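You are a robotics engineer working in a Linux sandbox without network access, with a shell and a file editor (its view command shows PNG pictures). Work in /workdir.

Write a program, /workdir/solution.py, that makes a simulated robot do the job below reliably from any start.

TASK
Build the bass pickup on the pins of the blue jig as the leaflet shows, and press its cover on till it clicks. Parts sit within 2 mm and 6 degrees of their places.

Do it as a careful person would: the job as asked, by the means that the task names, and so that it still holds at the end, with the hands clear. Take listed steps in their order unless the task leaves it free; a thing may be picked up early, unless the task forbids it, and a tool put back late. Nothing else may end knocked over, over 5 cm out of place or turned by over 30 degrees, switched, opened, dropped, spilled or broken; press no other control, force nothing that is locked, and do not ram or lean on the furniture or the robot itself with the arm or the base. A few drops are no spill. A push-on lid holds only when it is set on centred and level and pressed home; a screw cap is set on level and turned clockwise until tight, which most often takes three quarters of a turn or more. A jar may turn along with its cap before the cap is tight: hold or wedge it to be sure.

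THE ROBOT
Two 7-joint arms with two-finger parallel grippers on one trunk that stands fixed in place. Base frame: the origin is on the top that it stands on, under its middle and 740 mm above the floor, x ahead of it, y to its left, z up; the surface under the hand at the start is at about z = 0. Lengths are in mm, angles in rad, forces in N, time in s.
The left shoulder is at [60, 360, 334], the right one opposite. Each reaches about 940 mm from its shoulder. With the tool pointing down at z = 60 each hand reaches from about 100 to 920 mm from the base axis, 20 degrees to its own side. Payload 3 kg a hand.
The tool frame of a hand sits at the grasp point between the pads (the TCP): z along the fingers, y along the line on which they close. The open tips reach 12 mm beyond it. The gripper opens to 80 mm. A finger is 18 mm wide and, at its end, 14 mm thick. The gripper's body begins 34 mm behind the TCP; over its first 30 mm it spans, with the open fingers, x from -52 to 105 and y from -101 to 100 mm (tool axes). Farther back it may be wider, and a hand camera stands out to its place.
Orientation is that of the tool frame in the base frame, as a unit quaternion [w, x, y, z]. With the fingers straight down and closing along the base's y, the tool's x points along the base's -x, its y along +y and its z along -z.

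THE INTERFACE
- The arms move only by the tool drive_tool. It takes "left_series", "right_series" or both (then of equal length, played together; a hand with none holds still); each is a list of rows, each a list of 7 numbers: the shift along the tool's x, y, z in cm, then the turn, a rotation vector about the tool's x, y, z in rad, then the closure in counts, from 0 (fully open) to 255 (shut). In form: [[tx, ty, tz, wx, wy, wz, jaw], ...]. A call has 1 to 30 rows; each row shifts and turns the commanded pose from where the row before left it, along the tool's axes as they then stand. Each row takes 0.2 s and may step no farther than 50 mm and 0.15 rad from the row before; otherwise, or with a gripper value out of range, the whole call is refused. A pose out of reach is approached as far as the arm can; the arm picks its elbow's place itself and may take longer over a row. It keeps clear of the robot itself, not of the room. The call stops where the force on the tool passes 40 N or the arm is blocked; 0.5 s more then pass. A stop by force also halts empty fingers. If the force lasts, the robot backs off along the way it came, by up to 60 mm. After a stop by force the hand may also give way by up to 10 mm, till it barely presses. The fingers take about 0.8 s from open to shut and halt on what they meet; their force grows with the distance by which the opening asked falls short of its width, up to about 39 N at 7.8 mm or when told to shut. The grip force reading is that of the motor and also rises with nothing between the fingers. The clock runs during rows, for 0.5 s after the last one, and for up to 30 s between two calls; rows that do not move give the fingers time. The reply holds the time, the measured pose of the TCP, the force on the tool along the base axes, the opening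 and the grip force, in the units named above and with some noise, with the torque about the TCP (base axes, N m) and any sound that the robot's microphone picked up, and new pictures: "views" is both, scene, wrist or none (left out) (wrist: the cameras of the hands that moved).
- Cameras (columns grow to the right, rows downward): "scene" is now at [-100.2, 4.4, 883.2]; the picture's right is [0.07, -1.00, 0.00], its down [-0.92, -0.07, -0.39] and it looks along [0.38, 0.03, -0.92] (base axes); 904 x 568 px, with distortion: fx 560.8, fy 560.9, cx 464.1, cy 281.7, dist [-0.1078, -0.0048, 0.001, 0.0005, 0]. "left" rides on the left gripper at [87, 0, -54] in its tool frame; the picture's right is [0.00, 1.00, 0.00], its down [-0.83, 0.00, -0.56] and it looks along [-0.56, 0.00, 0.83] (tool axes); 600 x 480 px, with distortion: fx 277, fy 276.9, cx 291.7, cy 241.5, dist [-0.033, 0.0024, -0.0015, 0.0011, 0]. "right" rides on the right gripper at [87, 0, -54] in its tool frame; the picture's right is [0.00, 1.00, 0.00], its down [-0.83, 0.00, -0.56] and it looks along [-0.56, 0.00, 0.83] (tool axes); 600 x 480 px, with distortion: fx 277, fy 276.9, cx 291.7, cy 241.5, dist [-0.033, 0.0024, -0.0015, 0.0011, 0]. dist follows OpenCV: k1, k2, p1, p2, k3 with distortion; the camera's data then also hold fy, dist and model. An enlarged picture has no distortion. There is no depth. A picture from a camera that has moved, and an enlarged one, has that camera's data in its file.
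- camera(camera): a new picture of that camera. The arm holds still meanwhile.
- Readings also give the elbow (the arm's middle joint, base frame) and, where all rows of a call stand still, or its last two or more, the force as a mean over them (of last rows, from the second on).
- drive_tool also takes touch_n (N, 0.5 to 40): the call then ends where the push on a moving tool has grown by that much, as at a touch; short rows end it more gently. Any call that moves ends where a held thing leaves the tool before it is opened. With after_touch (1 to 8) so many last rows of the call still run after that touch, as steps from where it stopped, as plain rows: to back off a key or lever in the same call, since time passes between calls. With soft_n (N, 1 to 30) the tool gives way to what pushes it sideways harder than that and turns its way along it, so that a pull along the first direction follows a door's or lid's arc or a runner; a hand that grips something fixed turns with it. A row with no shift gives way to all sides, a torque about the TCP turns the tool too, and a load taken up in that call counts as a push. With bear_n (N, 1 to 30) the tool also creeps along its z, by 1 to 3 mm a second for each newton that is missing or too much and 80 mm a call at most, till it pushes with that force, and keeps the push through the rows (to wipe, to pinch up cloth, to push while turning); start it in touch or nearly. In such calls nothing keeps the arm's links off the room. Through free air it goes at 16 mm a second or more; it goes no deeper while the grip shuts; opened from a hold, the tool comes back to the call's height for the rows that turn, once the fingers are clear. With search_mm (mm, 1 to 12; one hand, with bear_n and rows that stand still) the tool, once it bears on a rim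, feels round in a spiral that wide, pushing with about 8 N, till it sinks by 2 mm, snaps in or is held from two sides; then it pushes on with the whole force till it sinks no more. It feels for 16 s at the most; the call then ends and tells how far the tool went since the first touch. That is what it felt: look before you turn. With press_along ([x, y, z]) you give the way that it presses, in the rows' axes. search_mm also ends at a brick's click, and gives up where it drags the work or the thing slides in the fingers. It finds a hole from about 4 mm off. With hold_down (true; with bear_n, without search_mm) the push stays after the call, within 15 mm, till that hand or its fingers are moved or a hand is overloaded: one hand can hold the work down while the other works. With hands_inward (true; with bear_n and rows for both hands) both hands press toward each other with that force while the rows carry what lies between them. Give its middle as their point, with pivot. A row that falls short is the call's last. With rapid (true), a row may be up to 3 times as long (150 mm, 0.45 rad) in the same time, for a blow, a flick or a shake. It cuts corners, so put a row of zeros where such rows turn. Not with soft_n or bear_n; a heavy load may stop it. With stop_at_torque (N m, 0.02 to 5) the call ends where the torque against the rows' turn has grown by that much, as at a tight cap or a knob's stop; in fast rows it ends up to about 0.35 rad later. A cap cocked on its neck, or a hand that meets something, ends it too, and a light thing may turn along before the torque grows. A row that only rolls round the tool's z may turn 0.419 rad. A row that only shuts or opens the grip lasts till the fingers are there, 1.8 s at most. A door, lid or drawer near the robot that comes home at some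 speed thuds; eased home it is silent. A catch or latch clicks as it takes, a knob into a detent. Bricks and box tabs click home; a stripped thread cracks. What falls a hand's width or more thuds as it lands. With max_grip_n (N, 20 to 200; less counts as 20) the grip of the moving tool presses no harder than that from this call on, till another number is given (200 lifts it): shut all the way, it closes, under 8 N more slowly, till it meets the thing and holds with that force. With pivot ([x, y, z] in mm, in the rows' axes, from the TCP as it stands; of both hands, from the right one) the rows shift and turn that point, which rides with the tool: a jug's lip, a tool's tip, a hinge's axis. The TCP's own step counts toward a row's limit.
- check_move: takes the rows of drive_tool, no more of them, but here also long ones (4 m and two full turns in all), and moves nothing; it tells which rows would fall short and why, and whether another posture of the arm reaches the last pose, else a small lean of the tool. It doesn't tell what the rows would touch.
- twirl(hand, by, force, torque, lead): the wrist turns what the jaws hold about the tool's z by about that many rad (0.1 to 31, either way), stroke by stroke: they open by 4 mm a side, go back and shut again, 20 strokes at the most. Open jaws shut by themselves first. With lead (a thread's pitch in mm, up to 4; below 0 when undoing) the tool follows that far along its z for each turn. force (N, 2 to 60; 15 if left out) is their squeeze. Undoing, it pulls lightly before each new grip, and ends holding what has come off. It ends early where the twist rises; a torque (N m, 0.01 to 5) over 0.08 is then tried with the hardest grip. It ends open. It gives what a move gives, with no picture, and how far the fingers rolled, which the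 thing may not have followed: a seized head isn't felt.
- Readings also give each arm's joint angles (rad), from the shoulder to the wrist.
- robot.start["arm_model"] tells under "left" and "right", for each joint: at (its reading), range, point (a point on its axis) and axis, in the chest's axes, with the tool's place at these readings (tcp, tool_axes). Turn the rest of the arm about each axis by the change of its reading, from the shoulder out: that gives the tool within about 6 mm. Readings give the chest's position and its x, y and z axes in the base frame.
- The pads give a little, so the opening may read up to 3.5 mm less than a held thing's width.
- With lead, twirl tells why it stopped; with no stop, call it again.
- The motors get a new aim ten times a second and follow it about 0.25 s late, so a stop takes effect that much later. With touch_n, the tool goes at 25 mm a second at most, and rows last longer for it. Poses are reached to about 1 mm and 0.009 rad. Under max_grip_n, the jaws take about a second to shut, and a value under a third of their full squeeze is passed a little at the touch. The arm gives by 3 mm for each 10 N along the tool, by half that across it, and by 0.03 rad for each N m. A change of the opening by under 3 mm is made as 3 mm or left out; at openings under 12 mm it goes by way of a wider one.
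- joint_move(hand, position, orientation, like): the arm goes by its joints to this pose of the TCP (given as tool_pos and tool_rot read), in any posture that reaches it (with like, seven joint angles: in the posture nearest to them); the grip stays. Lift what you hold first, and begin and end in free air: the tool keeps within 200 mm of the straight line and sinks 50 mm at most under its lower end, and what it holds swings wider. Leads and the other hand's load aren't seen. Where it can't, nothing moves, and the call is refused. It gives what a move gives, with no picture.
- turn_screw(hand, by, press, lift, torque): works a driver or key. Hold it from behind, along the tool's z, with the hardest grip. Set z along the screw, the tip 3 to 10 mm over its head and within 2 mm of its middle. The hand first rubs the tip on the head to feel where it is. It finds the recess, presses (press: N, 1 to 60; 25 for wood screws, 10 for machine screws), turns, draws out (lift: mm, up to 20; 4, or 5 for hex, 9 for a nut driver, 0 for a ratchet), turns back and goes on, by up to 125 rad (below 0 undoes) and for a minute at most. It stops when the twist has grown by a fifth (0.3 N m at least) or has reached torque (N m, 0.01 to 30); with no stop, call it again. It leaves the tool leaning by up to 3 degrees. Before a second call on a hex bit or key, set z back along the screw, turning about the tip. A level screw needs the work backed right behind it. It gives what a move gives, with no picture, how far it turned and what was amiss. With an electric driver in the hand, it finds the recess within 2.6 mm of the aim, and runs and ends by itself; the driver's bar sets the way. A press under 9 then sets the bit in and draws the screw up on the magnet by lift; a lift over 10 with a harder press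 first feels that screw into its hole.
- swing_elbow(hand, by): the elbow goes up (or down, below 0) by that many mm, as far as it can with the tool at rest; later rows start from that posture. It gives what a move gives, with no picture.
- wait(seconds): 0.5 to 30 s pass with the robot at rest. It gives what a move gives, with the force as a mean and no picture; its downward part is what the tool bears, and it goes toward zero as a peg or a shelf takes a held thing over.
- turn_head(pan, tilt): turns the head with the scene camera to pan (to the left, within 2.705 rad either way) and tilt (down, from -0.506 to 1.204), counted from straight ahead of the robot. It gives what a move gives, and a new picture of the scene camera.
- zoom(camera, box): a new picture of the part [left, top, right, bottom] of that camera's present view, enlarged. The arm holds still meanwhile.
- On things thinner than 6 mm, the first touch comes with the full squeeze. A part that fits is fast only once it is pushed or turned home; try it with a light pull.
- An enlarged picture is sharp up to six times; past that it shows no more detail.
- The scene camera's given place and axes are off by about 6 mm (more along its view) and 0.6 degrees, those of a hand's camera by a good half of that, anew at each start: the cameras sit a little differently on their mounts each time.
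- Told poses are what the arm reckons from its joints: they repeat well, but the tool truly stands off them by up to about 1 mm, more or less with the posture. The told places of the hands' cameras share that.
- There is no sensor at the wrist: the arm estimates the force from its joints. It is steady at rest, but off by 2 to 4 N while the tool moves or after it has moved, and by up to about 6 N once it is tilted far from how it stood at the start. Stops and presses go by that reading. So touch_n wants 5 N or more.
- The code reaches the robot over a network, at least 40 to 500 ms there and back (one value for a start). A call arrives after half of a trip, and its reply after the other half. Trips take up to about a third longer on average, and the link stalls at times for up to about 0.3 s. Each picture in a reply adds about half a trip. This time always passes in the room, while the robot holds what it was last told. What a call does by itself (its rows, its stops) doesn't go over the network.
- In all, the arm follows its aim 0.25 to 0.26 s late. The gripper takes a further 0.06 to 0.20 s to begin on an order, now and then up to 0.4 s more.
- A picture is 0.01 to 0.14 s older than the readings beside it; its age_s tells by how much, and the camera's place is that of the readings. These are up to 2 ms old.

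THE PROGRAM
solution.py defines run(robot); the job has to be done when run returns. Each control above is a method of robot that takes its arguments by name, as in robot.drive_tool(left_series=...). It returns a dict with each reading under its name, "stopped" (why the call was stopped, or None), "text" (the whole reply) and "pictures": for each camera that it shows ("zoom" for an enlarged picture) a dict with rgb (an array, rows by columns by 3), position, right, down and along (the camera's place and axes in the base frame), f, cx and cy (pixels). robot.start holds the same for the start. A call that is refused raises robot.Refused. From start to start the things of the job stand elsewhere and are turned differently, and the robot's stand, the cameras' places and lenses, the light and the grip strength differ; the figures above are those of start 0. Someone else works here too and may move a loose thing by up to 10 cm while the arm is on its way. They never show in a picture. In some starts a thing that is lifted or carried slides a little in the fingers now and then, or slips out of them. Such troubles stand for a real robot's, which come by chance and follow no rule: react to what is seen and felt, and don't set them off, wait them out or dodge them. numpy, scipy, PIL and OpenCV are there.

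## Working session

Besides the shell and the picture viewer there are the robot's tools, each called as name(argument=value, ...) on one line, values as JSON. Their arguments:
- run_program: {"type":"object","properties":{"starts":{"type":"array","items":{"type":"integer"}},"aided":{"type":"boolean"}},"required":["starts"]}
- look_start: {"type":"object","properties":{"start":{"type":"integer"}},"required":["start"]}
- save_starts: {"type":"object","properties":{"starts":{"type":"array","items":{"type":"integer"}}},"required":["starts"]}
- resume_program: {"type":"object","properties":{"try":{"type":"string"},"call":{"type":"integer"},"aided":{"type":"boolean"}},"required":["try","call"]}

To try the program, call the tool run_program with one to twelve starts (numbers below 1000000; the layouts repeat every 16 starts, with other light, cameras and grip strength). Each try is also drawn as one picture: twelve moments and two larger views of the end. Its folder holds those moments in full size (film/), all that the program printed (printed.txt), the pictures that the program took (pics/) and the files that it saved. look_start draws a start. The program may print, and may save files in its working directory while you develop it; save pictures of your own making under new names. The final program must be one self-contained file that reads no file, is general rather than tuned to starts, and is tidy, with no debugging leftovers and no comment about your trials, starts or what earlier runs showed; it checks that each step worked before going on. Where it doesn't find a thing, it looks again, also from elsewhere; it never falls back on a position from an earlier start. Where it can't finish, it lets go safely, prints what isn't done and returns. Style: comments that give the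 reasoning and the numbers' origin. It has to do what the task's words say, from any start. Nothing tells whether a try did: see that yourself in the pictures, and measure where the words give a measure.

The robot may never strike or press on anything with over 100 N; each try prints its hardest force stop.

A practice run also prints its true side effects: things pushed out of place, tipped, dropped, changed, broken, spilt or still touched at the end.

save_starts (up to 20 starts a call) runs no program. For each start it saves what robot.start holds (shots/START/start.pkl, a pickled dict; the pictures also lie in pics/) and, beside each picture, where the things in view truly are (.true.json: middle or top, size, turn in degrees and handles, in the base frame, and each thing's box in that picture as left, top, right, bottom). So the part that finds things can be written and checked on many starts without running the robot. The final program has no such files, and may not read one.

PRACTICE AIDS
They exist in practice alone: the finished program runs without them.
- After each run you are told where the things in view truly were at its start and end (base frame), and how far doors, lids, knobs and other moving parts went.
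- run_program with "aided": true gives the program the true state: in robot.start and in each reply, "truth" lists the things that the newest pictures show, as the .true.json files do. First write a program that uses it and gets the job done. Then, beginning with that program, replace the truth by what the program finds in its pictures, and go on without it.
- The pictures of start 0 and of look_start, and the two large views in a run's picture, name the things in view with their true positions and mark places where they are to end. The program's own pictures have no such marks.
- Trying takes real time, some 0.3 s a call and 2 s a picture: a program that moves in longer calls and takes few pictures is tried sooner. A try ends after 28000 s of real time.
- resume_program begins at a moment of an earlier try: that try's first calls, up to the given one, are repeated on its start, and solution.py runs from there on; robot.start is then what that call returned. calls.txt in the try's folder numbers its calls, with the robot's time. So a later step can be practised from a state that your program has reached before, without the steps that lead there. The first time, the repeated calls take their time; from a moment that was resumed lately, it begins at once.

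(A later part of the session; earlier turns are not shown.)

```bash
cd /workdir && cat dev/parts/00_head.py dev/parts/10_base.py dev/parts/20_shapes.py dev/parts/30_sight.py
```

```text
"""Builds the bass pickup on the pins of the blue jig, in the leaflet's order: the baseplate, two
spacers, the magnet, two coils, eight pole pieces, and the cover, pressed on till it clicks.

The scene camera finds the parts by their tones and outlines. The seats have under 1 mm of play, so
each part is then measured by a hand's camera: on the table, in the fingers in the same view as its
seat, and once more after it is let go. A part that no upright grip reaches is first carried,
dragged or stood up to where one does. After any setback the hands are cleared, the table is looked
over again, and the step is repeated from what shows then.
"""
import contextlib
import itertools
from collections import namedtuple

import cv2
import numpy as np
from scipy.optimize import linprog
from scipy.sparse.csgraph import dijkstra
from scipy.spatial.transform import Rotation

# ---------------------------------------------------------------- poses
# A pose is a 4 x 4 matrix in the base frame, lengths in mm.
DEG = np.pi / 180
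SIDES = (-1, 1)
inverse = np.linalg.inv


def pose(xyz=(0, 0, 0), turn=(0, 0, 0)):
    """The pose with this place and this rotation vector."""
    out = np.eye(4)
    out[:3, :3] = Rotation.from_rotvec(turn).as_matrix()
    out[:3, 3] = xyz
    return out


def flat(x, y, yaw=0.0, z=0.0):
    """The pose of a thing that stands level."""
    return pose((x, y, z), (0, 0, yaw))


def apply(a, points):
    return np.asarray(points, float) @ a[:3, :3].T + a[:3, 3]


def between(a, b):
    """Shift and rotation vector from pose a to pose b, in a's axes."""
    step = inverse(a) @ b
    return np.r_[step[:3, 3], Rotation.from_matrix(step[:3, :3]).as_rotvec()]


def moved(a, step):
    """The reverse of between()."""
    return a @ pose(step[:3], step[3:])


def shifted(a, x=0.0, y=0.0, z=0.0):
    """Pose a, shifted along the base's axes."""
    return pose((x, y, z)) @ a


def blend(a, b, share):
    return moved(a, between(a, b) * share)


def yaw_of(a):
    return np.arctan2(a[1, 0], a[0, 0])


def level(a):
    """Pose a without its tilt."""
    return flat(*a[:2, 3], yaw_of(a), a[2, 3])


def apart(a, b):
    """Distance of two poses in plan."""
    return np.hypot(*(a[:2, 3] - b[:2, 3]))


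def unit(v):
    return v / np.maximum(np.linalg.norm(v, axis=-1, keepdims=True), 1e-9)


def wrap(angle, period=2 * np.pi):
    return (angle + period / 2) % period - period / 2


def spin(axis, angles):
    """A stack of rotation matrices about y (axis 1) or z (axis 2)."""
    i, j = (axis + 1) % 3, (axis + 2) % 3
    out = np.zeros(np.shape(angles) + (3, 3))
    out[..., axis, axis] = 1
    out[..., i, i] = out[..., j, j] = np.cos(angles)
    out[..., j, i] = np.sin(angles)
    out[..., i, j] = -np.sin(angles)
    return out


def hand_pose(xyz, yaw, lean=0.0):
    """The tool pointing down. At yaw 0 its camera is on the robot's side; a lean above 0
    lifts the camera, one below 0 lowers it."""
    return pose(xyz, (0, 0, yaw)) @ pose(turn=(0, np.pi + lean, 0))


# ---------------------------------------------------------------- shapes
MIRRORS = np.array([(a, b, 1) for a in SIDES for b in SIDES], float)


class Shape:
    """A thing as a body (boxes) and as a camera sees it (points on its edges). Its x runs along
    it, and its origin is the middle of its underside.

    boxes are (x0, x1, y0, y1, z0, z1, radius of the corners in plan), rings are level circles
    (x, y, z, radius, and how many degrees the two faces there look up); both are mirrored in x and y.
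    An edge point is a row: the middle of its fillet, its direction, the normals of the two faces
    that meet there, and the fillet's radius."""

    def __init__(self, name, size, boxes=None, rings=(), fillet=0.3, pitch=4.0):
        self.name, self.size = name, np.array(size, float)
        length, width, height = size
        if boxes is None:
            boxes = [(-length / 2, length / 2, -width / 2, width / 2, 0, height, fillet)]
        boxes = np.unique([[*np.sort(np.reshape(box[:6], (3, 2)).T * mirror, 0).ravel(), box[6]]
                           for box in boxes for mirror in MIRRORS], axis=0)
        self.boxes = boxes[:, :6].reshape(-1, 2, 3)
        rows = [row for box, corner in zip(self.boxes, boxes[:, 6])
                for row in self.box_edges(box, corner, fillet, pitch)]
        for x, y, z, radius, *ups in {(a * r[0], b * r[1], *r[2:]) for r in rings for a, b, _ in MIRRORS}:
            for angle in np.arange(15, 360, 30 if radius < 3 else 20) * DEG:
                out = np.array([np.cos(angle), np.sin(angle), 0])
                faces = np.ravel([out * np.cos(up * DEG) + (0, 0, np.sin(up * DEG)) for up in ups])
                rows.append([*(radius * out + (x, y, z)), -out[1], out[0], 0, *faces, 0])
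        self.edges = np.array(sorted(rows))

    def box_edges(self, box, corner, fillet, pitch):
        for along, ends in itertools.product(range(3), itertools.product((0, 1), (0, 1))):
            across = [axis for axis in range(3) if axis != along]
            faces = np.eye(3)[across] * np.take(SIDES, ends)[:, None]
            first, last = box[:, along] + np.array([1, -1]) * (1 + (corner if along < 2 else 0))
            if last < first or along == 2 and corner > fillet:
                continue
            count = int((last - first) / pitch) + 3
            for place in first + (last - first) * (np.arange(count) + 0.5) / count:
                point = np.full(3, place)
                point[across] = box[ends, across]
                # An edge stands free where three of the four quarters round it are air.
                quarters = point + 0.1 * MIRRORS[:, :2] @ faces
                if ((quarters[:, None] > self.boxes[:, 0]) & (quarters[:, None] < self.boxes[:, 1])
                        ).all(2).any(1).sum() == 1:
                    yield [*(point - fillet * faces.sum(0)), *np.eye(3)[along], *faces.ravel(), fillet]

    def outline(self, eye):
        """The edge points that face an eye, and their directions. On a fillet the edge lies where
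        the sight line grazes it; a wide fillet seen full on shows no edge."""
        middle, along, one, two, radius = np.split(self.edges, [3, 6, 9, 12], axis=1)
        a, b = (((eye - middle) * face).sum(1, keepdims=True) for face in (one, two))
        grazed = a * b < 0
        points = middle + radius * unit(np.where(grazed, one * abs(b) + two * abs(a), one + two))
        seen = (grazed | (a > 0) & (radius < 1))[:, 0]
        if len(self.boxes) > 1:
            seen &= ~hidden(points, eye, self.boxes, -0.25 - 0.45 * radius.max())
        return points[seen], along[seen]


def hidden(points, eye, boxes, grown):
    """Whether the sight line from each point to the eye runs through one of the boxes."""
    ray = (eye - points)[:, None] + 1e-9
    thin = (boxes[:, 1] - boxes[:, 0]) / 2 - 0.2
    grown = np.maximum(grown, -thin)
    a, b = (boxes[:, 0] - grown - points[:, None]) / ray, (boxes[:, 1] + grown - points[:, None]) / ray
    enter, leave = np.minimum(a, b).max(2), np.maximum(a, b).min(2)
    return ((leave > np.maximum(enter, 0.01)) & (enter < 1)).any(1)


# All sizes were measured in enlarged pictures of the hand cameras.
PIN_X, POLE_XS, ROW_Y = 57.0, (-28.5, -9.5, 9.5, 28.5), 12.2
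JIG = Shape("jig", (184, 80.4, 19.3), fillet=2.5, pitch=6,
            boxes=[(-70.3, 70.3, -40.2, 40.2, -0.5, 19.3, 2.5), (60, 92, -11.9, 11.9, -0.2, 4.1, 0),
                   (55.6, 58.4, -1.4, 1.4, 10, 27.3, 9)],
            rings=[(PIN_X, 0, 28.3, 1.1, 45, 90), (PIN_X, 0, 27.3, 2.0, 0, 45)])
PLATE = Shape("baseplate", (129, 57.2, 14.4), pitch=7, rings=[(PIN_X, 0, 1.9, 2.4, 90, 90)],
              boxes=[(-48.6, 48.6, -28.6, 28.6, 0, 1.9, 1.5), (40, 64.5, -9, 9, 0, 1.9, 3.5),   # floor, ears
                     (44.6, 46.2, -26.2, 26.2, 0, 14.4, 0), (34.1, 46.2, 24.7, 26.2, 0, 14.4, 0),  # walls
                     (-45, 45, 24.7, 26.2, 0, 4.8, 0), (-45, 45, 7.2, 17.1, 0, 4.8, 0)])       # lips, strips
SPACER = Shape("spacer", (88, 6.8, 7.8), fillet=0.4, pitch=5)
MAGNET = Shape("magnet", (88, 13.2, 7.9), fillet=0.4, pitch=5)
COIL = Shape("coil", (88, 23.7, 13), fillet=0.2, rings=[(x, 0, 13, 5.06, 90, 90) for x in POLE_XS],
             boxes=[(-44, 44, -11.85, 11.85, 0, 1.2, 6), (-44, 44, -11.85, 11.85, 11.8, 13, 6),
                    (-41, 41, -10.5, 10.5, 0.5, 12.5, 99)])
COVER = Shape("cover", (97.2, 57.2, 24.1), fillet=1.2,
              rings=[(x, ROW_Y, 24.1, 5.6, 90, 90) for x in POLE_XS])
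BLOCK = Shape("block", (136, 70, 14), fillet=1.0, pitch=6, rings=[(x, 18, 14, 5.2, 90, 90) for x in (17, 51)])
# A square bar whose fillets are half as wide as itself is a cylinder.
POLE = Shape("pole", (9.4, 9.4, 24), fillet=4.7, pitch=3,
             rings=[(0, 0, 24, 3.75, 45, 90), (0, 0, 23, 4.7, 0, 45),
                    (0, 0, 1, 4.7, 0, -45), (0, 0, 0, 3.75, -45, -90)])


class OpenFingers:
    """The sharp edges of the open fingers that their own camera sees, in the tool's axes."""
    size = np.array([18, 108, 15])
    lines = np.array([[(8.7, 49.45, -4.5), (8.7, 49.45, 6)], [(8.7, 54.4, -4), (8.7, 54.4, 6)],
                      [(8, 48.5, -5.4), (-8, 48.5, -5.4)], [(-8.85, 42, -5.4), (-8.95, 47.4, -5.4)],
                      [(8.7, 43, 9.65), (8.7, 52, 9.75)], [(8.7, 50, -5.75), (8.7, 53.6, -5.75)]])

    def outline(self, _):
        a, b = np.vstack([self.lines, self.lines * (1, -1, 1)]).swapaxes(0, 1)
        return np.vstack(np.linspace(a, b, 10)), np.tile(unit(b - a), (10, 1))
# ---------------------------------------------------------------- measuring in pictures
def told_camera(picture):
    """The camera's pose as the robot tells it: x to the picture's right, y down, z ahead."""
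    axes = np.transpose([picture["right"], picture["down"], picture["along"]])
    return pose(picture["position"], Rotation.from_matrix(axes).as_rotvec())


class View:
    """An enlarged picture (which has no distortion) and the camera that took it."""

    def __init__(self, picture, camera):
        self.pose, self.eye = camera, camera[:3, 3]
        self.f, self.centre = picture["f"], np.array([picture["cx"], picture["cy"]])
        self.rgb, self.maps = picture["rgb"], {}
        # The root evens out the grain, so that dark and bright edges count alike. A step in hue
        # counts double: unlike one in brightness, it cannot come from shading.
        image = cv2.GaussianBlur(12 * np.sqrt(self.rgb.astype(np.float32) + 8), (0, 0), 0.8)
        self.image = 2 * image - image.mean(2, keepdims=True)

    def edge_maps(self, shrink):
        """How clear an edge each pixel of the shrunk picture is on, for each of eight directions."""
        if shrink not in self.maps:
            small = cv2.resize(self.image, None, fx=shrink, fy=shrink, interpolation=cv2.INTER_AREA)
            dx, dy = (cv2.Sobel(small, -1, *order) / 8 for order in ((1, 0), (0, 1)))
            across = np.array([np.linalg.norm(dx * np.cos(a) + dy * np.sin(a), axis=2)
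                               for a in (np.arange(8) * np.pi / 8).astype(np.float32)])
            across = np.maximum(across - np.roll(across, 4, 0), 0)
            self.maps[shrink] = np.array([cv2.GaussianBlur(m / (m + 5), (0, 0), 0.8) for m in across])
        return self.maps[shrink]

    def pixels(self, points):
        local = (points - self.eye) @ self.pose[:3, :3]
        return (local[..., :2] / np.maximum(local[..., 2:], 1) * self.f + self.centre).astype(np.float32)

    def shows(self, points):
        uv = self.pixels(points)
        return ((uv > 4) & (uv < np.array(self.rgb.shape[1::-1]) - 5)).all(-1)

    def scale(self, point):
        """Pixels to the mm there."""
        return self.f / max((point - self.eye) @ self.pose[:3, 2], 20)

    def sample(self, image, points):
        return cv2.remap(image, self.pixels(points), None, cv2.INTER_LINEAR, borderMode=cv2.BORDER_REPLICATE)

    def edges(self, shape, at, hiders):
        """The points of a shape's outline that this picture shows, and their directions, in the
        shape's axes. hiders are the (pose, boxes) of whatever else may be in the way."""
        points, along = shape.outline(apply(inverse(at), self.eye))
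        world = apply(at, points)
        seen = self.shows(world)
        for place, boxes in hiders:
            seen &= ~hidden(apply(inverse(place), world), apply(inverse(place), self.eye), boxes, 0.2)
        return points[seen], along[seen]


def sweep(shape, guess, view, hiders, radius, turn):
    """The best of all poses on a 1 mm grid within radius (in plan) and turn of a guess, by how
    much edge of the right direction lies under the shape's outline."""
    shrink = min(1.0, 2 ** (np.round(2 * np.log2(2.5 / view.scale(guess[:3, 3]))) / 2))
    maps = view.edge_maps(shrink)
    steps = np.arange(-np.ceil(radius), radius + 0.5)
    grid = np.array([(x, y, 0) for x in steps for y in steps if np.hypot(x, y) <= radius + 0.5])
    count = int(turn * shape.size.max() / 2)
    best = (-1, guess)
    for yaw in np.linspace(-turn, turn, 2 * count + 1) if count else [0]:
        at = shifted(guess, *-guess[:3, 3])
        at = shifted(flat(0, 0, yaw) @ at, *guess[:3, 3])
        points, along = view.edges(shape, at, hiders)
        if len(points) < 8:
            continue
        run = view.pixels(apply(at, points + along)) - view.pixels(apply(at, points))
        kind = np.round(np.arctan2(run[:, 0], -run[:, 1]) * 8 / np.pi).astype(int) % 8
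        uv = ((view.pixels(apply(at, points) + grid[:, None]) + 0.5) * shrink).astype(int)
        uv = np.clip(uv, 0, np.array(maps.shape[:0:-1]) - 1)
        # Where the outline leaves a direction open, the guess stands.
        score = maps[kind, uv[..., 1], uv[..., 0]] @ shares(along) - 0.02 * np.linalg.norm(grid, axis=1) / radius
        if score.max() > best[0]:
            best = (score.max(), shifted(at, *grid[score.argmax()]))
    return best[1]


def shares(along):
    """Weights that add up to 1 and keep a bar's long edges from outvoting its ends."""
    weight = 1 / np.sqrt(((along @ along.T) ** 2).sum(1))
    return weight / weight.sum()


def fit(shape, guess, doubt, views, hiders=(), reach=1.5):
    """Pull a shape's outline onto the nearest edges in the views, from up to reach mm away.

    doubt says how far the guess may be off: mm along and degrees about the shape's axes.
    Returns the pose and its support, the share of the outline that lies on an edge."""
    trust = 1 / (np.array(doubt) * (1, 1, 1, DEG, DEG, DEG)) ** 2
    at, support = guess, 0.0
    for span in np.r_[reach, np.geomspace(reach, 0.25, 6), 0.25]:
        normal, pull = np.diag(trust), -trust * between(guess, at)
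        hits, directions = [], []
        for view in views:
            points, along = view.edges(shape, at, hiders)
            if not len(points):
                continue
            pixel = 1 / view.scale(apply(at, points.mean(0)))
            width = span + 0.5 * pixel
            across = unit(np.cross(along, points - apply(inverse(at), view.eye)))
            offset, weight = nearest_edge(view, at, points, along, across, width, pixel)
            hits.append(weight * (abs(offset) < 0.2 + pixel))
            directions.append(along)
            # 0.15 mm a point allows for shading, which shifts whole edges alike.
            weight = weight / (1 + (2 * offset / width) ** 2) / np.hypot(0.15, 0.4 * pixel) ** 2
            slope = np.c_[across, np.cross(points, across)]
            normal = normal + slope.T @ (slope * weight[:, None])
            pull = pull + slope.T @ (weight * offset)
        if sum(map(len, hits)) < 8:
            return guess, 0.0
        at = moved(at, np.linalg.solve(normal, pull))
        support = np.concatenate(hits) @ shares(np.vstack(directions))
    return at, support


def best_fit(shape, guesses, *details):
    return max((fit(shape, guess, *details) for guess in guesses), key=lambda result: result[1])


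def nearest_edge(view, at, points, along, across, width, pixel):
    """For each point, how far across its edge the picture's best step in colour lies (mm), and
    how clear that step is (0 to 1). Strong steps and near ones are preferred."""
    count = int(5 * width / pixel) + 5
    offsets = np.arange(-count, count + 1) * pixel / 2
    line = points[:, None] + across[:, None] * offsets[:, None]
    colour = np.mean([view.sample(view.image, apply(at, line + k * along[:, None]))
                      for k in np.linspace(-0.5, 0.5, 4)], axis=0)
    step = np.linalg.norm(colour[:, 4:] - colour[:, :-4], axis=2) / 2
    before, here, after, offsets = step[:, :-2], step[:, 1:-1], step[:, 2:], offsets[3:-3]
    score = ((here >= before) & (here > after)) * here / (here + 8) * np.exp(-0.5 * (offsets / width) ** 2)
    best = np.arange(len(points)), score.argmax(1)
    a, b, c = before[best], here[best], after[best]
    offset = offsets[best[1]] + pixel / 4 * np.clip((a - c) / np.minimum(a - 2 * b + c, -1e-6), -1, 1)
    return offset, np.clip((b - 1.5) / 4, 0, 1) * (score[best] > 0.02)
```

```bash
cd /workdir && cat dev/parts/50_room.py dev/parts/55_survey.py
```

```text
# ---------------------------------------------------------------- what the hands must keep off
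LEVEL = np.eye(4)
TIP = 12.0                                # how far the fingertips reach beyond the TCP


def lying(shape):
    """The pose of a part that has fallen on its side, from the spot under its middle."""
    _, width, height = shape.size
    if shape is POLE:
        return pose((-height / 2, 0, width / 2), (0, 90 * DEG, 0))
    return pose((0, height / 2, width / 2), (90 * DEG, 0, 0))


class Thing:
    """A thing in the room."""

    def __init__(self, shape, at):
        self.shape, self.at = shape, at
        self.support = 0.0                # how well its outline matched when it was last measured
        self.exact = False                # a hand's camera has measured it from close by
        self.fitted = False               # it is the jig, or sits at its place on it
        self.perched = False              # it lies on other things, at any height and tilt

    @property
    def middle(self):
        return apply(self.at, (0, 0, self.shape.size[2] / 2))

    @property
    def upright(self):
        return self.at[2, 2] > 0.7

    @property
    def ground(self):
        """The pose under its middle, in the plane that it rests on."""
        return self.at @ inverse(self.rest)

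    @property
    def rest(self):
        """How it stands or lies on that ground."""
        return LEVEL if self.upright else lying(self.shape)

    @property
    def body(self):
        return self.at, self.shape.boxes, 0

    def corners(self, at=None):
        box = self.shape.size * (MIRRORS / (2, 2, 1))
        return apply(self.at if at is None else at, np.vstack([box, box * (1, 1, 0)]))

    def overlaps(self, other):
        """Whether its middle lies on the other's ground; two cameras may differ by 10 mm on that."""
        gap = Solids([other.body]).ball_gaps(np.array([[[*self.middle[:2], 1, 0]]]))[0]
        return gap < (8 if other.shape is self.shape is POLE else 1.5)

    def measure(self, view, hiders, radius, turn):
        """Look for it within radius and turn, resting as before. Whether it was found."""
        if self.shape is POLE:
            turn *= 0 if self.upright else 4
        plumb = abs(self.at[2, :3]) > 0.7
        # A long part's height shows in its apparent length; a pole's does not.
        height, tilt, reach = (self.shape.size.max() / 30, 4, 2.0) if self.perched else (0.5, 0.15, 1.0)
        doubt = np.r_[np.where(plumb, height, 3), np.where(plumb, turn / DEG + 0.01, tilt)]
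        guess = sweep(self.shape, self.at, view, hiders, radius, turn)
        at, self.support = fit(self.shape, guess, doubt, [view], hiders, reach)
        # A pole's flanks mirror the table, so less of its outline shows.
        found = self.support > (0.35 if self.shape is POLE else 0.55)
        if found:
            self.at = at
        return found


class Solids:
    """A set of boxes, given as (pose, boxes in its axes, mm to grow them by in plan)."""

    def __init__(self, bodies):
        self.axes = np.array([at[:3, :3] for at, boxes, _ in bodies for _ in boxes])
        self.middles = np.vstack([apply(at, boxes.mean(1)) for at, boxes, _ in bodies])
        self.halves = np.vstack([(boxes[:, 1] - boxes[:, 0]) / 2 + grown * (1 - at[2, :3] ** 2)
                                 for at, boxes, grown in bodies])

    def ball_gaps(self, balls):
        """Least gap to each set of spheres (sets, n, 4)."""
        local = (balls[..., :3] @ self.axes.transpose(1, 0, 2).reshape(3, -1)).reshape(*balls.shape[:2], -1, 3)
        beyond = abs(local - np.einsum("mi,mij->mj", self.middles, self.axes)) - self.halves
        return (outside(beyond).min(2) - balls[..., 3]).min(1)

    def box_gaps(self, poses, boxes):
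        """Least gap to the boxes for each of their poses. It is taken along the axes of either
        box, which may understate the gap but never overstates it."""
        poses = np.reshape(poses, (-1, 4, 4))
        halves = (boxes[:, 1] - boxes[:, 0]) / 2
        turn = poses[:, None, :3, :3].swapaxes(2, 3) @ self.axes
        offset = (self.middles - poses[:, None, :3, 3]) @ poses[:, :3, :3]
        offset = offset[:, :, None] - boxes.mean(1)
        mine = abs(offset) - halves - self.halves[:, None] @ abs(turn).swapaxes(2, 3)
        theirs = abs(offset @ turn) - self.halves[:, None] - halves @ abs(turn)
        return np.maximum(outside(mine), outside(theirs)).min((1, 2))

    def settled(self, spot, length, width):
        """Where a rectangle comes to rest that falls on a level pose: on that plane over all the
        boxes under it which is lowest at its middle."""
        feet = np.array([(x, y, 0) for x in np.linspace(-0.48, 0.48, 15) * length
                         for y in np.linspace(-0.45, 0.45, 3) * width])
        heights = np.arange(-0.5, 50)
        probes = [(x, y, z, 0) for x, y, _ in apply(spot, feet) for z in heights]
        inside = self.ball_gaps(np.array(probes)[:, None]).reshape(len(feet), -1) < 0
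        tops = (inside * (heights + 0.5)).max(1)
        # Nothing stays on a slope of more than 0.8; a narrow thing rolls level instead.
        slopes = [(-0.8, 0.8), (-0.8, 0.8) if width > 10 else (0, 0), (0, None)]
        a, b, z = linprog((0, 0, 1), -(feet + (0, 0, 1)), -tops, bounds=slopes).x
        return spot @ pose((0, 0, z), (np.arctan(b), -np.arctan(a), 0))


def ways_to_rest(seen, eye, others):
    """The things that a fallen part may truly be, if an eye takes it for this one: on its foot or
    its side, and on the table or, farther up the sight line, wherever it would settle on others."""
    shape, middle = seen.shape, seen.middle
    solids = Solids([layer(0)] + [t.body for t in others])
    for rest in (LEVEL, lying(shape)) if shape in (COIL, MAGNET) else [seen.rest]:
        length, width, height = np.ptp(seen.corners(rest), axis=0)
        for lift in range(0, 48, 4):
            x, y, _ = middle + (eye - middle) * (lift + height / 2 - middle[2]) / (eye[2] - middle[2])
            spot = flat(x, y, yaw_of(seen.ground))
            ground = solids.settled(spot, length, width) if lift else spot
            thing = Thing(shape, ground @ rest)
            thing.perched = lift > 0
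            if abs(ground[2, 3] - lift) < 3 and (lift or not any(map(thing.overlaps, others))):
                yield thing


def outside(beyond):
    """Signed distance from a box, given how far a point lies beyond its faces along each axis."""
    return np.sqrt((np.maximum(beyond, 0) ** 2).sum(-1)) + np.minimum(beyond.max(-1), 0)


def finger_boxes(inner, outer=None):
    """The room that both fingers take between two openings, in the tool's axes. A finger is 18
    by 14 at its end and thickens from 5 mm behind the TCP."""
    a, b = inner / 2, (inner if outer is None else outer) / 2
    boxes = np.array([[(-9, a, -5), (9, b + 14.5, TIP)], [(-9.5, a + 4, -14), (9.5, b + 19, -5)],
                      [(-10, a + 4, -24), (10, b + 23, -14)], [(-11, a, -36), (11, b + 28, -24)]])
    return np.vstack([boxes, np.sort(boxes * (1, -1, 1), axis=1)])


def layer(top):
    """A solid that fills everything below this height."""
    return LEVEL, np.array([[(-2000, -2000, -500), (2000, 2000, top)]]), 0


class Room:
    """The things on the table, and the fixtures round them as (pose, boxes, mm they may be off)."""

    def __init__(self):
        self.things, self.fixtures = [], []
        self.fallen = {}                  # for the shapes of parts that fell: where the last one did

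    def lose(self, thing):
        self.things = [t for t in self.things if t is not thing]
        self.fallen[thing.shape] = thing.at

    def loose(self, *shapes):
        return [t for t in self.things if t.shape in shapes and not t.fitted]

    def solids(self, *but, floor=-2.5):
        """The table is taken 2.5 mm low: unlike the things on it, its place is sure."""
        return Solids([layer(floor)] + self.fixtures + [t.body for t in self.things if t not in but])

    def hiders(self, *but):
        return [(t.at, t.shape.boxes) for t in self.things if t not in but]
# ---------------------------------------------------------------- finding things on the table
CELL = 1.5
# Tones are (mean, spread) of red cast, brightness and blue cast, as logs against the table's
# green. They were measured on each thing's top, and hold under any light and camera.
WOOD, DARK = ((0.38, 0.44, -0.2), (0.08, 0.35, 0.1)), ((0.22, -0.55, 0.16), (0.08, 0.45, 0.08))
STEEL = ((0.23, 0.45, 0.1), (0.07, 0.4, 0.07))
# How a thing may rest on the table: its pose there, its top (length, width, height), its tone.
LOOKS = {JIG: [(LEVEL, (140, 80, 19), ((-0.1, -0.3, 0.65), (0.25, 0.6, 0.22)))],
         BLOCK: [(LEVEL, BLOCK.size, WOOD)],
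         COVER: [(LEVEL, COVER.size, ((0.27, 0.65, -0.01), (0.08, 0.35, 0.12)))],
         PLATE: [(LEVEL, (97, 57, 5), ((0.38, 0.45, -0.35), (0.2, 0.7, 0.6)))],
         COIL: [(LEVEL, COIL.size, DARK)], MAGNET: [(LEVEL, MAGNET.size, DARK)],
         SPACER: [(LEVEL, SPACER.size, WOOD)],
         POLE: [(LEVEL, (7, 7, 24), STEEL), (lying(POLE), (22, 7, 8), STEEL)]}


def lookalikes(tone, things):
    """The corners of whatever has this tone on these things. The jig's two tabs are steel, and
    just as wide as a pole is long."""
    tabs = [apply(t.at, MIRRORS * (12, 13, 4) + (side * 82, 0, 0)) for t in things for side in SIDES
            if t.shape is JIG and tone is STEEL]
    return tabs + [t.corners() for t in things if LOOKS[t.shape][0][2] is tone]


def blobs(mask, size):
    """The parts of a mask that a square of this many mm fits into, with the corners it misses."""
    square, step = (np.ones((int(mm / CELL) | 1,) * 2, np.uint8) for mm in (size, size / 7))
    mask = cv2.medianBlur(np.uint8(mask), 5)
    return cv2.dilate(cv2.morphologyEx(mask, cv2.MORPH_OPEN, square), step) & mask > 0


class Map:
    """A part of the table from above, made from enlarged views of one camera. Each point is drawn
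    where its sight line meets the table. spheres and hiders are the robot's parts in the way."""

    def __init__(self, views, low, high, centre, spheres, hiders=()):
        self.views, self.eye, self.low, self.hiders = views, views[0].eye, np.array(low), list(hiders)
        self.places = np.dstack(np.meshgrid(*map(np.arange, low, high, (CELL, CELL)), 0, indexing="ij"))
        self.tones = np.zeros(self.places.shape, np.float32)
        self.seen = np.zeros(self.places.shape[:2], bool)
        for view in views:
            shown = view.shows(self.places)
            tones = np.log(view.sample(view.rgb, self.places) + np.float32(1))
            tones[..., ::2] -= tones[..., 1:2]
            green = shown & (tones[..., ::2].max(2) < -0.05)
            if green.sum() > 500:
                tones -= np.median(tones[green], axis=0)
                green &= abs(tones[..., ::2]).max(2) < 0.06
                weight, light = (cv2.blur(np.float32(a), (81, 81)) for a in (green, green * tones[..., 1]))
                tones[..., 1] -= light / (weight + 0.01)
                self.tones[shown & ~self.seen] = tones[shown & ~self.seen]
                self.seen |= shown
        self.bare = self.seen & (abs(self.tones[..., ::2]).max(2) < 0.11)
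        rays, robot = np.float32(unit(self.places - self.eye)), np.zeros_like(self.seen)
        for *ball, radius in spheres - (*self.eye, -15):
            if np.linalg.norm(ball) > radius + 30:
                robot |= rays @ np.float32(ball) > np.sqrt(np.dot(ball, ball) - radius ** 2)
        # The spheres are fatter than the robot: small things beside it stay in sight.
        self.seen &= ~(robot & blobs(~self.bare, 27))
        # No loose thing is 130 mm across: what is, is a leaflet, a wall or the floor.
        self.big = blobs(~self.bare, 130) & self.seen
        self.open = self.seen & ~self.big & ~np.maximum.accumulate(self.big & (self.places[..., 0] > 400))
        self.open &= (self.places[..., 0] < 620) & (np.linalg.norm(self.places[..., :2] - centre, axis=2) < 520)

    def cells(self, points):
        """Where the map shows these points."""
        spots = self.eye + (points - self.eye) * self.eye[2] / (self.eye[2] - points[..., 2:])
        return np.int32(np.clip((spots[..., :2] - self.low) / CELL, 0, np.array(self.bare.shape) - 1))

    def is_bare(self, thing):
        """Whether bare table shows where the thing's top would."""
        return self.bare[tuple(self.cells(np.r_[thing.middle[:2], thing.corners()[:, 2].max()]))]

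    def spots(self):
        """Places with 10 mm of bare table round them, on a 24 mm grid, well out from the mast."""
        roomy = (cv2.erode(np.uint8(self.bare), np.ones((15, 15))) > 0) & (self.places[..., 0] > 150)
        return self.places[::16, ::16, :2][roomy[::16, ::16]]

    def candidates(self, top, tone, masks):
        """(score, pose) wherever a rectangle of that tone stands out from what is round it, but
        for what lies between the corners of each mask."""
        mean, spread = np.float32(tone)
        like = np.exp(-(((self.tones - mean) / spread) ** 2).sum(2) ** 2 / 6) * self.open
        for corners in masks:
            cv2.fillConvexPoly(like, cv2.convexHull(self.cells(corners)[:, ::-1].copy()), 0)
        scale = self.eye[2] / (self.eye[2] - top[2])
        half = np.array(top[:2]) / 2 * scale
        reach = int((np.hypot(*half) + 10) / CELL)
        grid = np.dstack(np.mgrid[-reach:reach + 1, -reach:reach + 1]) * CELL
        yaws, kernels = np.arange(0, np.pi, max(4 / half[0], 5 * DEG) if top[0] > top[1] else np.pi), []
        for yaw in yaws:
            beyond = abs(grid @ spin(2, yaw)[:2, :2]) - half
            rim = (beyond.max(2) > 3) & (beyond.max(2) < 8)
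            inside, ends, sides = beyond.max(2) < 0, rim & (beyond[..., 1] < 0), rim & (beyond[..., 0] < 0)
            kernels.append(inside / inside.sum() - 0.5 * (ends / ends.sum() + sides / sides.sum()))
        patches = cv2.dilate(np.uint8(like > 0.3), np.ones((13, 13)))
        for column, row, columns, rows, _ in cv2.connectedComponentsWithStats(patches)[2][1:]:
            part = np.s_[row:row + rows, column:column + columns]
            if like[part].sum() > 0.15 * inside.sum():
                scores = np.array([cv2.filter2D(like[part], -1, kernel, borderType=cv2.BORDER_CONSTANT)
                                   for kernel in kernels])
                best = scores.max(0)
                while best.max() > 0.15:
                    i, j = map(int, np.unravel_index(best.argmax(), best.shape))
                    spot = self.eye + (self.places[part][i, j] - self.eye) / scale
                    yield best[i, j], flat(*spot[:2], yaws[scores[:, i, j].argmax()])
                    cv2.circle(best, (j, i), int((half.mean() + 5) / CELL), 0, -1)

    def merit(self, thing, score, hiders):
        """How well a proposed thing's outline and its tone's score bear it out; above 0 will do."""
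        view = max(self.views, key=lambda v: v.shows(thing.corners()).mean() * v.f ** 0.1)
        found = thing.measure(view, hiders, 2 + thing.shape.size.max() / 12, 6 * DEG)
        # A lying pole is little more than a gleam.
        return found * (thing.support + 0.5 * score) - (0.72 if thing.shape is POLE and not thing.upright else 0.9)

    def find(self, counts, known):
        """Up to so many things of each shape, besides the known ones. Tones propose them, and
        their outlines have to bear that out."""
        found = []

        def free(thing):
            return not any(thing.overlaps(other) for other in known + found)

        for shape, count in counts.items():
            hiders, hits = self.hiders + [(t.at, t.shape.boxes) for t in known + found], []
            for rest, top, tone in LOOKS[shape] if count > 0 else ():
                tried = []
                masks = lookalikes(tone, [t for t in known + found if t.shape is JIG])
                for score, spot in sorted(self.candidates(top, tone, masks), key=lambda c: -c[0]):
                    thing = Thing(shape, spot @ rest)
                    if len(tried) < count + 3 and sum(m > 0.15 for m, _ in tried) < count and free(thing):
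                        tried.append((self.merit(thing, score, hiders), thing))
                hits += tried
            for merit, thing in sorted(hits, key=lambda hit: -hit[0]):
                if count and merit > 0 and free(thing):
                    found.append(thing)
                    count -= 1
        return found

    def fallen(self, shape, start, known):
        """(merit, thing) for the ways in which a part that fell from start may have come to rest,
        also on its side or on other things. It seldom gets far."""
        hiders = self.hiders + [(t.at, t.shape.boxes) for t in known]
        for rest, top, tone in LOOKS[shape]:
            spots = self.candidates(top, tone, lookalikes(tone, known))
            for score, spot in sorted(spots, key=lambda c: apart(c[1], start) / 500 - c[0])[:4]:
                for thing in ways_to_rest(Thing(shape, spot @ rest), self.eye, known):
                    merit = self.merit(thing, score, hiders)
                    if merit > 0:
                        yield merit - apart(thing.at, start) / 500, thing

    def fixtures(self):
        """The leaflets, which lean back by 20 degrees, as slabs that rise from the far end of the
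        bare table, and the wall at the table's right end."""
        x, y = self.places[:, 0, 0], self.places[0, :, 1]
        ends = self.big & np.roll(~self.big & self.seen, 3, 0) & (x[:, None] > 350)
        fronts = np.where(ends.any(0), x[ends.argmax(0)], np.inf)
        out = []
        for first in range(0, len(y) - 30, 30):
            front = np.sort(fronts[first:first + 30])[4]
            if np.isfinite(front):
                slab = np.array([[(0, -5, 0), (150, 30 * CELL + 5, 285)]])
                out.append((pose((front, y[first], 0), (0, 20 * DEG, 0)), slab, 3))
        ends = self.big & np.roll(self.bare, -3, 1) & (y < -450)
        if ends.any(1).sum() > 30:
            wall = np.median(y[ends.argmax(1)][ends.any(1)])
            out.append((np.eye(4), np.array([[(-600, wall - 200, 0), (1000, wall, 1200)]]), 5))
        return out
```

```bash
cd /workdir && cat dev/parts/75_eyes.py
```

```text
# ---------------------------------------------------------------- keeping track of the room
# What lies about, big things first: what is found hides and rules out what is looked for later.
COUNTS = {JIG: 1, BLOCK: 1, COVER: 1, PLATE: 1, COIL: 2, MAGNET: 1, SPACER: 2, POLE: 8}
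TABLE = (-20, -1000), (680, 520)


def patch(xs, ys):
    """The corners of a rectangle on the table."""
    return np.array([(x, y, 0) for x in xs for y in ys], float)


class Eyes:
    """Keeps the room up to date: roughly by the scene camera, finely by the hands' cameras."""

    def __init__(self, robot, room, arms, planner):
        self.robot, self.room, self.arms, self.planner = robot, room, arms, planner
        self.scene = np.eye(4)            # from the told scene camera to the true one, in plan
        self.doubt = 25.0                 # 6 mm and 0.6 degrees, twice over, seen from 900 mm
        lens = robot.start["pictures"]["scene"]
        self.eye, along = np.array(lens["position"]), np.array(lens["along"])
        self.centre = (self.eye - along * self.eye[2] / along[2])[:2]   # of the work: where the head looks

    def hiders(self, arm, view, *but):
        return self.room.hiders(*but) + [(view.tool, finger_boxes(arm.width))]

    def calibrate(self, arm):
        """Find where the hand's camera truly sits, from how it sees its own open fingers."""
        fingers = OpenFingers()
        points = fingers.outline(None)[0]
        views = [arm.look(apply(arm.tool, points[points[:, 1] * side > 0]), 9) for side in SIDES]
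        for view in views:
            view.pose, view.eye = CAMERA, CAMERA[:3, 3]
        # Its told place is off by about 2 mm across its view and 5 mm along it: search five times that.
        guesses = [np.mean([sweep(fingers, pose(along * CAMERA[:3, 2]), view, [], 12, 0) for view in views], 0)
                   for along in np.arange(-24, 25, 3)]
        at, support = best_fit(fingers, guesses, (4, 4, 4, 0.35, 0.35, 0.35), views, (), 1.2)
        if support < 0.6:
            raise Setback(f"the {arm.side} camera does not make out its fingers")
        arm.mount = inverse(CAMERA) @ inverse(at) @ CAMERA

    # ---- from afar
    def scene_view(self, points=None):
        lens = self.robot.start["pictures"]["scene"]
        size, centre = np.array(lens["rgb"].shape[1::-1]), np.array([lens["cx"], lens["cy"]])
        low, high = size * 0, size
        if points is not None:
            ray = (View(lens, self.scene @ told_camera(lens)).pixels(points) - centre) / lens["f"]
            bend = lens["dist"][0] * np.minimum((ray ** 2).sum(1, keepdims=True), 1.5)
            uv = centre + ray * lens["f"] * (1 + bend)
            low, high = np.clip(uv.min(0), 0, size - 60), np.clip(uv.max(0), 60, size)
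        picture = self.robot.zoom(camera="scene", box=[*low.tolist(), *high.tolist()])["pictures"]["zoom"]
        return View(picture, self.scene @ told_camera(picture))

    def map(self, views, hiders=()):
        arms = [np.hstack(arm.model.spheres(arm.joints))[0] for arm in self.arms]
        return Map(views, *TABLE, self.centre, np.vstack([MAST[MAST[:, 2] < 400], BASES, *arms]), hiders)

    def maps(self):
        """The table as the scene camera sees it; then, for what the arms' bases hide from that
        one, as each hand sees it when it looks back at its base, and when it looks ahead."""
        for arm in self.arms:
            arm.travel(PARKED)
        tiles = [patch(xs, self.centre[1] + np.array(ys))
                 for xs in ((-10, 320), (280, 610)) for ys in ((-540, -30), (-110, 400))]
        table = self.map([self.scene_view(points) for points in tiles + [None]])
        self.room.fixtures = [(at, boxes, doubt + self.doubt) for at, boxes, doubt in table.fixtures()]
        self.planner.spots = table.spots()
        yield table
        back, ahead = (-np.pi, [(-20, 230), (190, 440)]), (0, [(350, 620)])
        for (turn, bands), arm in itertools.product((back, ahead), self.arms):
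            arm.set_opening(80)
            arm.travel(PARKED + np.eye(7)[6] * turn)
            views = [arm.look(patch(xs, arm.model.shoulder[1] + np.array(ys)), 0)
                     for xs in bands for ys in ((-350, -90), (-130, 130), (90, 350))]
            table = self.map(views, [(views[0].tool, finger_boxes(80))])
            arm.travel(PARKED)
            yield table

    def survey(self, counts):
        """Find the loose things anew. One that a close look did not bear out is kept as something
        to steer round, but the search goes on as if it were missing."""
        before, tables = self.room.things, []
        things = [t for t in before if t.perched or t.fitted]

        def missing():
            return {shape: count - sum(t.shape is shape and not self.planner.doubted(t) for t in things)
                    for shape, count in counts.items()}

        for table in self.maps():
            self.planner.ghosts = [ghost for ghost in self.planner.ghosts if not table.is_bare(ghost)]
            wanted = missing()
            for thing in self.planner.ghosts:
                wanted[thing.shape] += wanted[thing.shape] > 0
            things += table.find(wanted, things)
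            # What is not made out stays where it was last seen, unless the table is bare there.
            for thing in before:
                gone = table.is_bare(thing) or any(map(thing.overlaps, things))
                if missing().get(thing.shape, 0) > 0 and not gone:
                    things.append(thing)
            self.room.things, before = things, []
            if max(missing().values()) <= 0:
                break
            tables.append(table)
        for shape, start in self.room.fallen.items():
            sure = [t for t in things if t.shape is not shape or not self.planner.doubted(t)]
            ways = [way for table in tables if missing()[shape] > 0 for way in table.fallen(shape, start, sure)]
            if ways:
                best = max(ways, key=lambda way: way[0] - 0.3 * self.planner.doubted(way[1]))
                self.room.things = things = sure + [best[1]]
                self.planner.ghosts = [ghost for ghost in self.planner.ghosts if ghost.shape is not shape]
        # A part's own place is a spot, too, once it is lifted.
        own = [t.middle[:2] for t in self.room.loose(*GRIPS) if not t.perched]
        self.planner.spots = np.vstack([self.planner.spots, *own])

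    def find_jig(self):
        """Find the jig and measure it by hand; the difference corrects the scene camera."""
        self.survey({JIG: 1})
        if not self.room.things:
            raise Setback("the jig is not in sight")
        jig = self.room.things[0]
        seen, arm = level(jig.at), self.view_from_side(jig, 60)
        for radius in (40, 4):
            view = arm.look(jig.corners(), radius)
            if not jig.measure(view, self.hiders(arm, view, jig), radius, 3 * DEG):
                raise Setback("the jig does not show from close by")
        jig.fitted = True
        self.scene = shifted(level(jig.at), z=seen[2, 3] - jig.at[2, 3]) @ inverse(seen)
        self.centre, self.doubt = jig.at[:2, 3], 0.0
        return jig

    # ---- from close by
    def view_from_side(self, thing, tips, yaws=SQUARE + ASLANT):
        """Bring a hand over a thing with its camera beside it, where heights show best."""
        solids, ways = self.room.solids(), []
        for arm, yaw in itertools.product(self.arms, yaws):
            posture, cost = self.planner.reach(arm, fingertips(level(thing.at), yaw * DEG, -15, tips, 0), solids)
            if posture is not None:
                cost += 0.3 * abs(posture - arm.joints).max() + 2 * arm.parked + 2 * (yaw in ASLANT)
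                ways.append((cost, arm, posture))
        if not ways:
            raise Setback("no hand gets a view of the jig")
        _, arm, posture = min(ways, key=lambda way: way[0])
        arm.other.travel(PARKED)
        arm.set_opening(80)
        arm.travel(posture)
        return arm

    def disbelieve(self, thing):
        self.room.things.remove(thing)
        self.planner.ghosts.append(thing)

    def examine(self, arm, thing):
        """Measure a loose thing from above it, and with it those round it."""
        view, rough = arm.look(thing.corners(), 30), thing.middle
        hiders, ways = self.hiders(arm, view, thing), [thing]
        if thing.shape in self.room.fallen and not thing.exact:
            ways += ways_to_rest(thing, self.eye, [t for t in self.room.things if t is not thing])
        for radius in (11, 25):
            found = [way for way in ways if way.measure(view, hiders, radius, 6 * DEG)]
            if found:
                break
        else:
            self.disbelieve(thing)
            raise Setback(f"the {thing.shape.name} is not where it was seen")
        # A pose that is free to rise and tilt matches a little better by that alone.
        best = max(found, key=lambda way: way.support - 0.05 * way.perched)
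        thing.at, thing.perched = best.at, best.perched
        self.planner.ghosts = [ghost for ghost in self.planner.ghosts if apart(ghost.at, thing.at) > 12]
        error, thing.exact = (thing.middle - rough)[:2] * (not thing.exact), True
        near = [t for t in self.room.loose(*COUNTS) if not t.exact and apart(t.at, thing.at) < 60 + t.shape.size[0]]
        if near:
            view = arm.look(np.vstack([t.corners() for t in near]), 6)
        for other in near:
            other.at = shifted(other.at, *error * (np.hypot(*error) < 6))
            if view.shows(other.corners()).mean() > 0.7:
                other.exact = other.measure(view, self.hiders(arm, view, other), 6, 3 * DEG)

    def check_hold(self, arm):
        """Measure the held part in the fingers. It can slide along the pads and turn between them."""
        thing = arm.held
        view = arm.look(thing.corners(), 8)
        hiders = self.hiders(arm, view, thing)
        # How far off it may be if it is as it was taken, and if it has slid.
        firm, loose = (((1.5, 1.5, 0.6, 1, 1, 0.01), (2, 2, 2, 3, 3, 0.01)) if thing.shape is POLE
                       else ((1.5, 1, 0.6, 1, 0.25, 1), (3, 1, 2, 1, 3, 1)))
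        at, support = fit(thing.shape, view.tool @ arm.hold, firm, [view], hiders, 1.2)
        if support < 0.8:
            slides = itertools.product((0, -2.5, 2.5, -5, 5), (0, 2.5, 5), (0, -4, 4, -8, 8))
            guesses = [view.tool @ pose((x, 0, 8 + z), (0, turn * DEG, 0)) @ pose((0, 0, -8)) @ arm.hold
                       for x, z, turn in slides]
            slid = best_fit(thing.shape, guesses, loose, [view], hiders, 2.0)
            at, support = slid if slid[1] > support + 0.08 else (at, support)
        if support < 0.55:
            raise Setback(f"the {thing.shape.name} does not show in the fingers")
        arm.hold = inverse(view.tool) @ at
        thing.at = arm.tool @ arm.hold

    def check_base(self, arm, base, *but):
        """Measure what a part goes on. All that sits on the jig moves with it, since the looks
        differ by the errors of arm and camera."""
        view = arm.look(base.corners(), 6)
        hiders = self.hiders(arm, view, base, *but)
        guess = sweep(base.shape, level(base.at), view, hiders, 3, DEG)
        at, support = fit(base.shape, guess, (3, 3, 0.7, 0.2, 0.2, 2), [view], hiders, 0.8)
        if support < 0.55:
            raise Setback(f"the {base.shape.name} does not show on the jig")
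        change = at @ inverse(base.at)
        for thing in self.room.things:
            if thing.fitted:
                thing.at = change @ thing.at

    def check_seat(self, thing, seat):
        """Measure a part that was let go over its place, and again from elsewhere if that leaves a
        doubt. Whether it sits there: a rim that it may have caught on lifts one side by 3 mm or more."""
        thing.at, thing.perched, sits = seat.at, True, None
        doubt = np.array((0.3, 0.3, 2, 1, 1, 0.01) if thing.shape is POLE else (0.6, 0.3, 1.5, 0.5, 2, 0.3))
        caught = [pose((0, 0, z)) for z in np.arange(0, seat.entry + 2, 2)]
        caught += [pose((0, side, 1.5), (side * 3 / thing.shape.size[1], 0, 0)) for side in SIDES]
        for yaws in (SQUARE + ASLANT, ASLANT):
            arm = self.view_from_side(seat.base, 15, yaws)
            self.check_base(arm, seat.base)
            goal = seat.at
            view = arm.look(np.vstack([thing.corners(goal @ way) for way in caught]), 5)
            hiders = self.hiders(arm, view, thing)
            at, support = fit(thing.shape, goal, doubt, [view], hiders, 1.2)
            if support < 0.8:
                raised = best_fit(thing.shape, [goal @ way for way in caught], 2 * doubt, [view], hiders, 2.0)
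                at, support = raised if raised[1] > support + 0.08 else (at, support)
            if support > 0.55:
                thing.at = at
                sits = apart(at, goal) < 1.8 and abs(thing.corners() - thing.corners(goal))[:, 2].max() < 2
            if sits and support > 0.75:
                break
        if not sits:
            thing.exact = False
            self.room.fallen[thing.shape] = thing.at
        if sits is None and not thing.fitted:
            self.room.lose(thing)
        return bool(sits)
```

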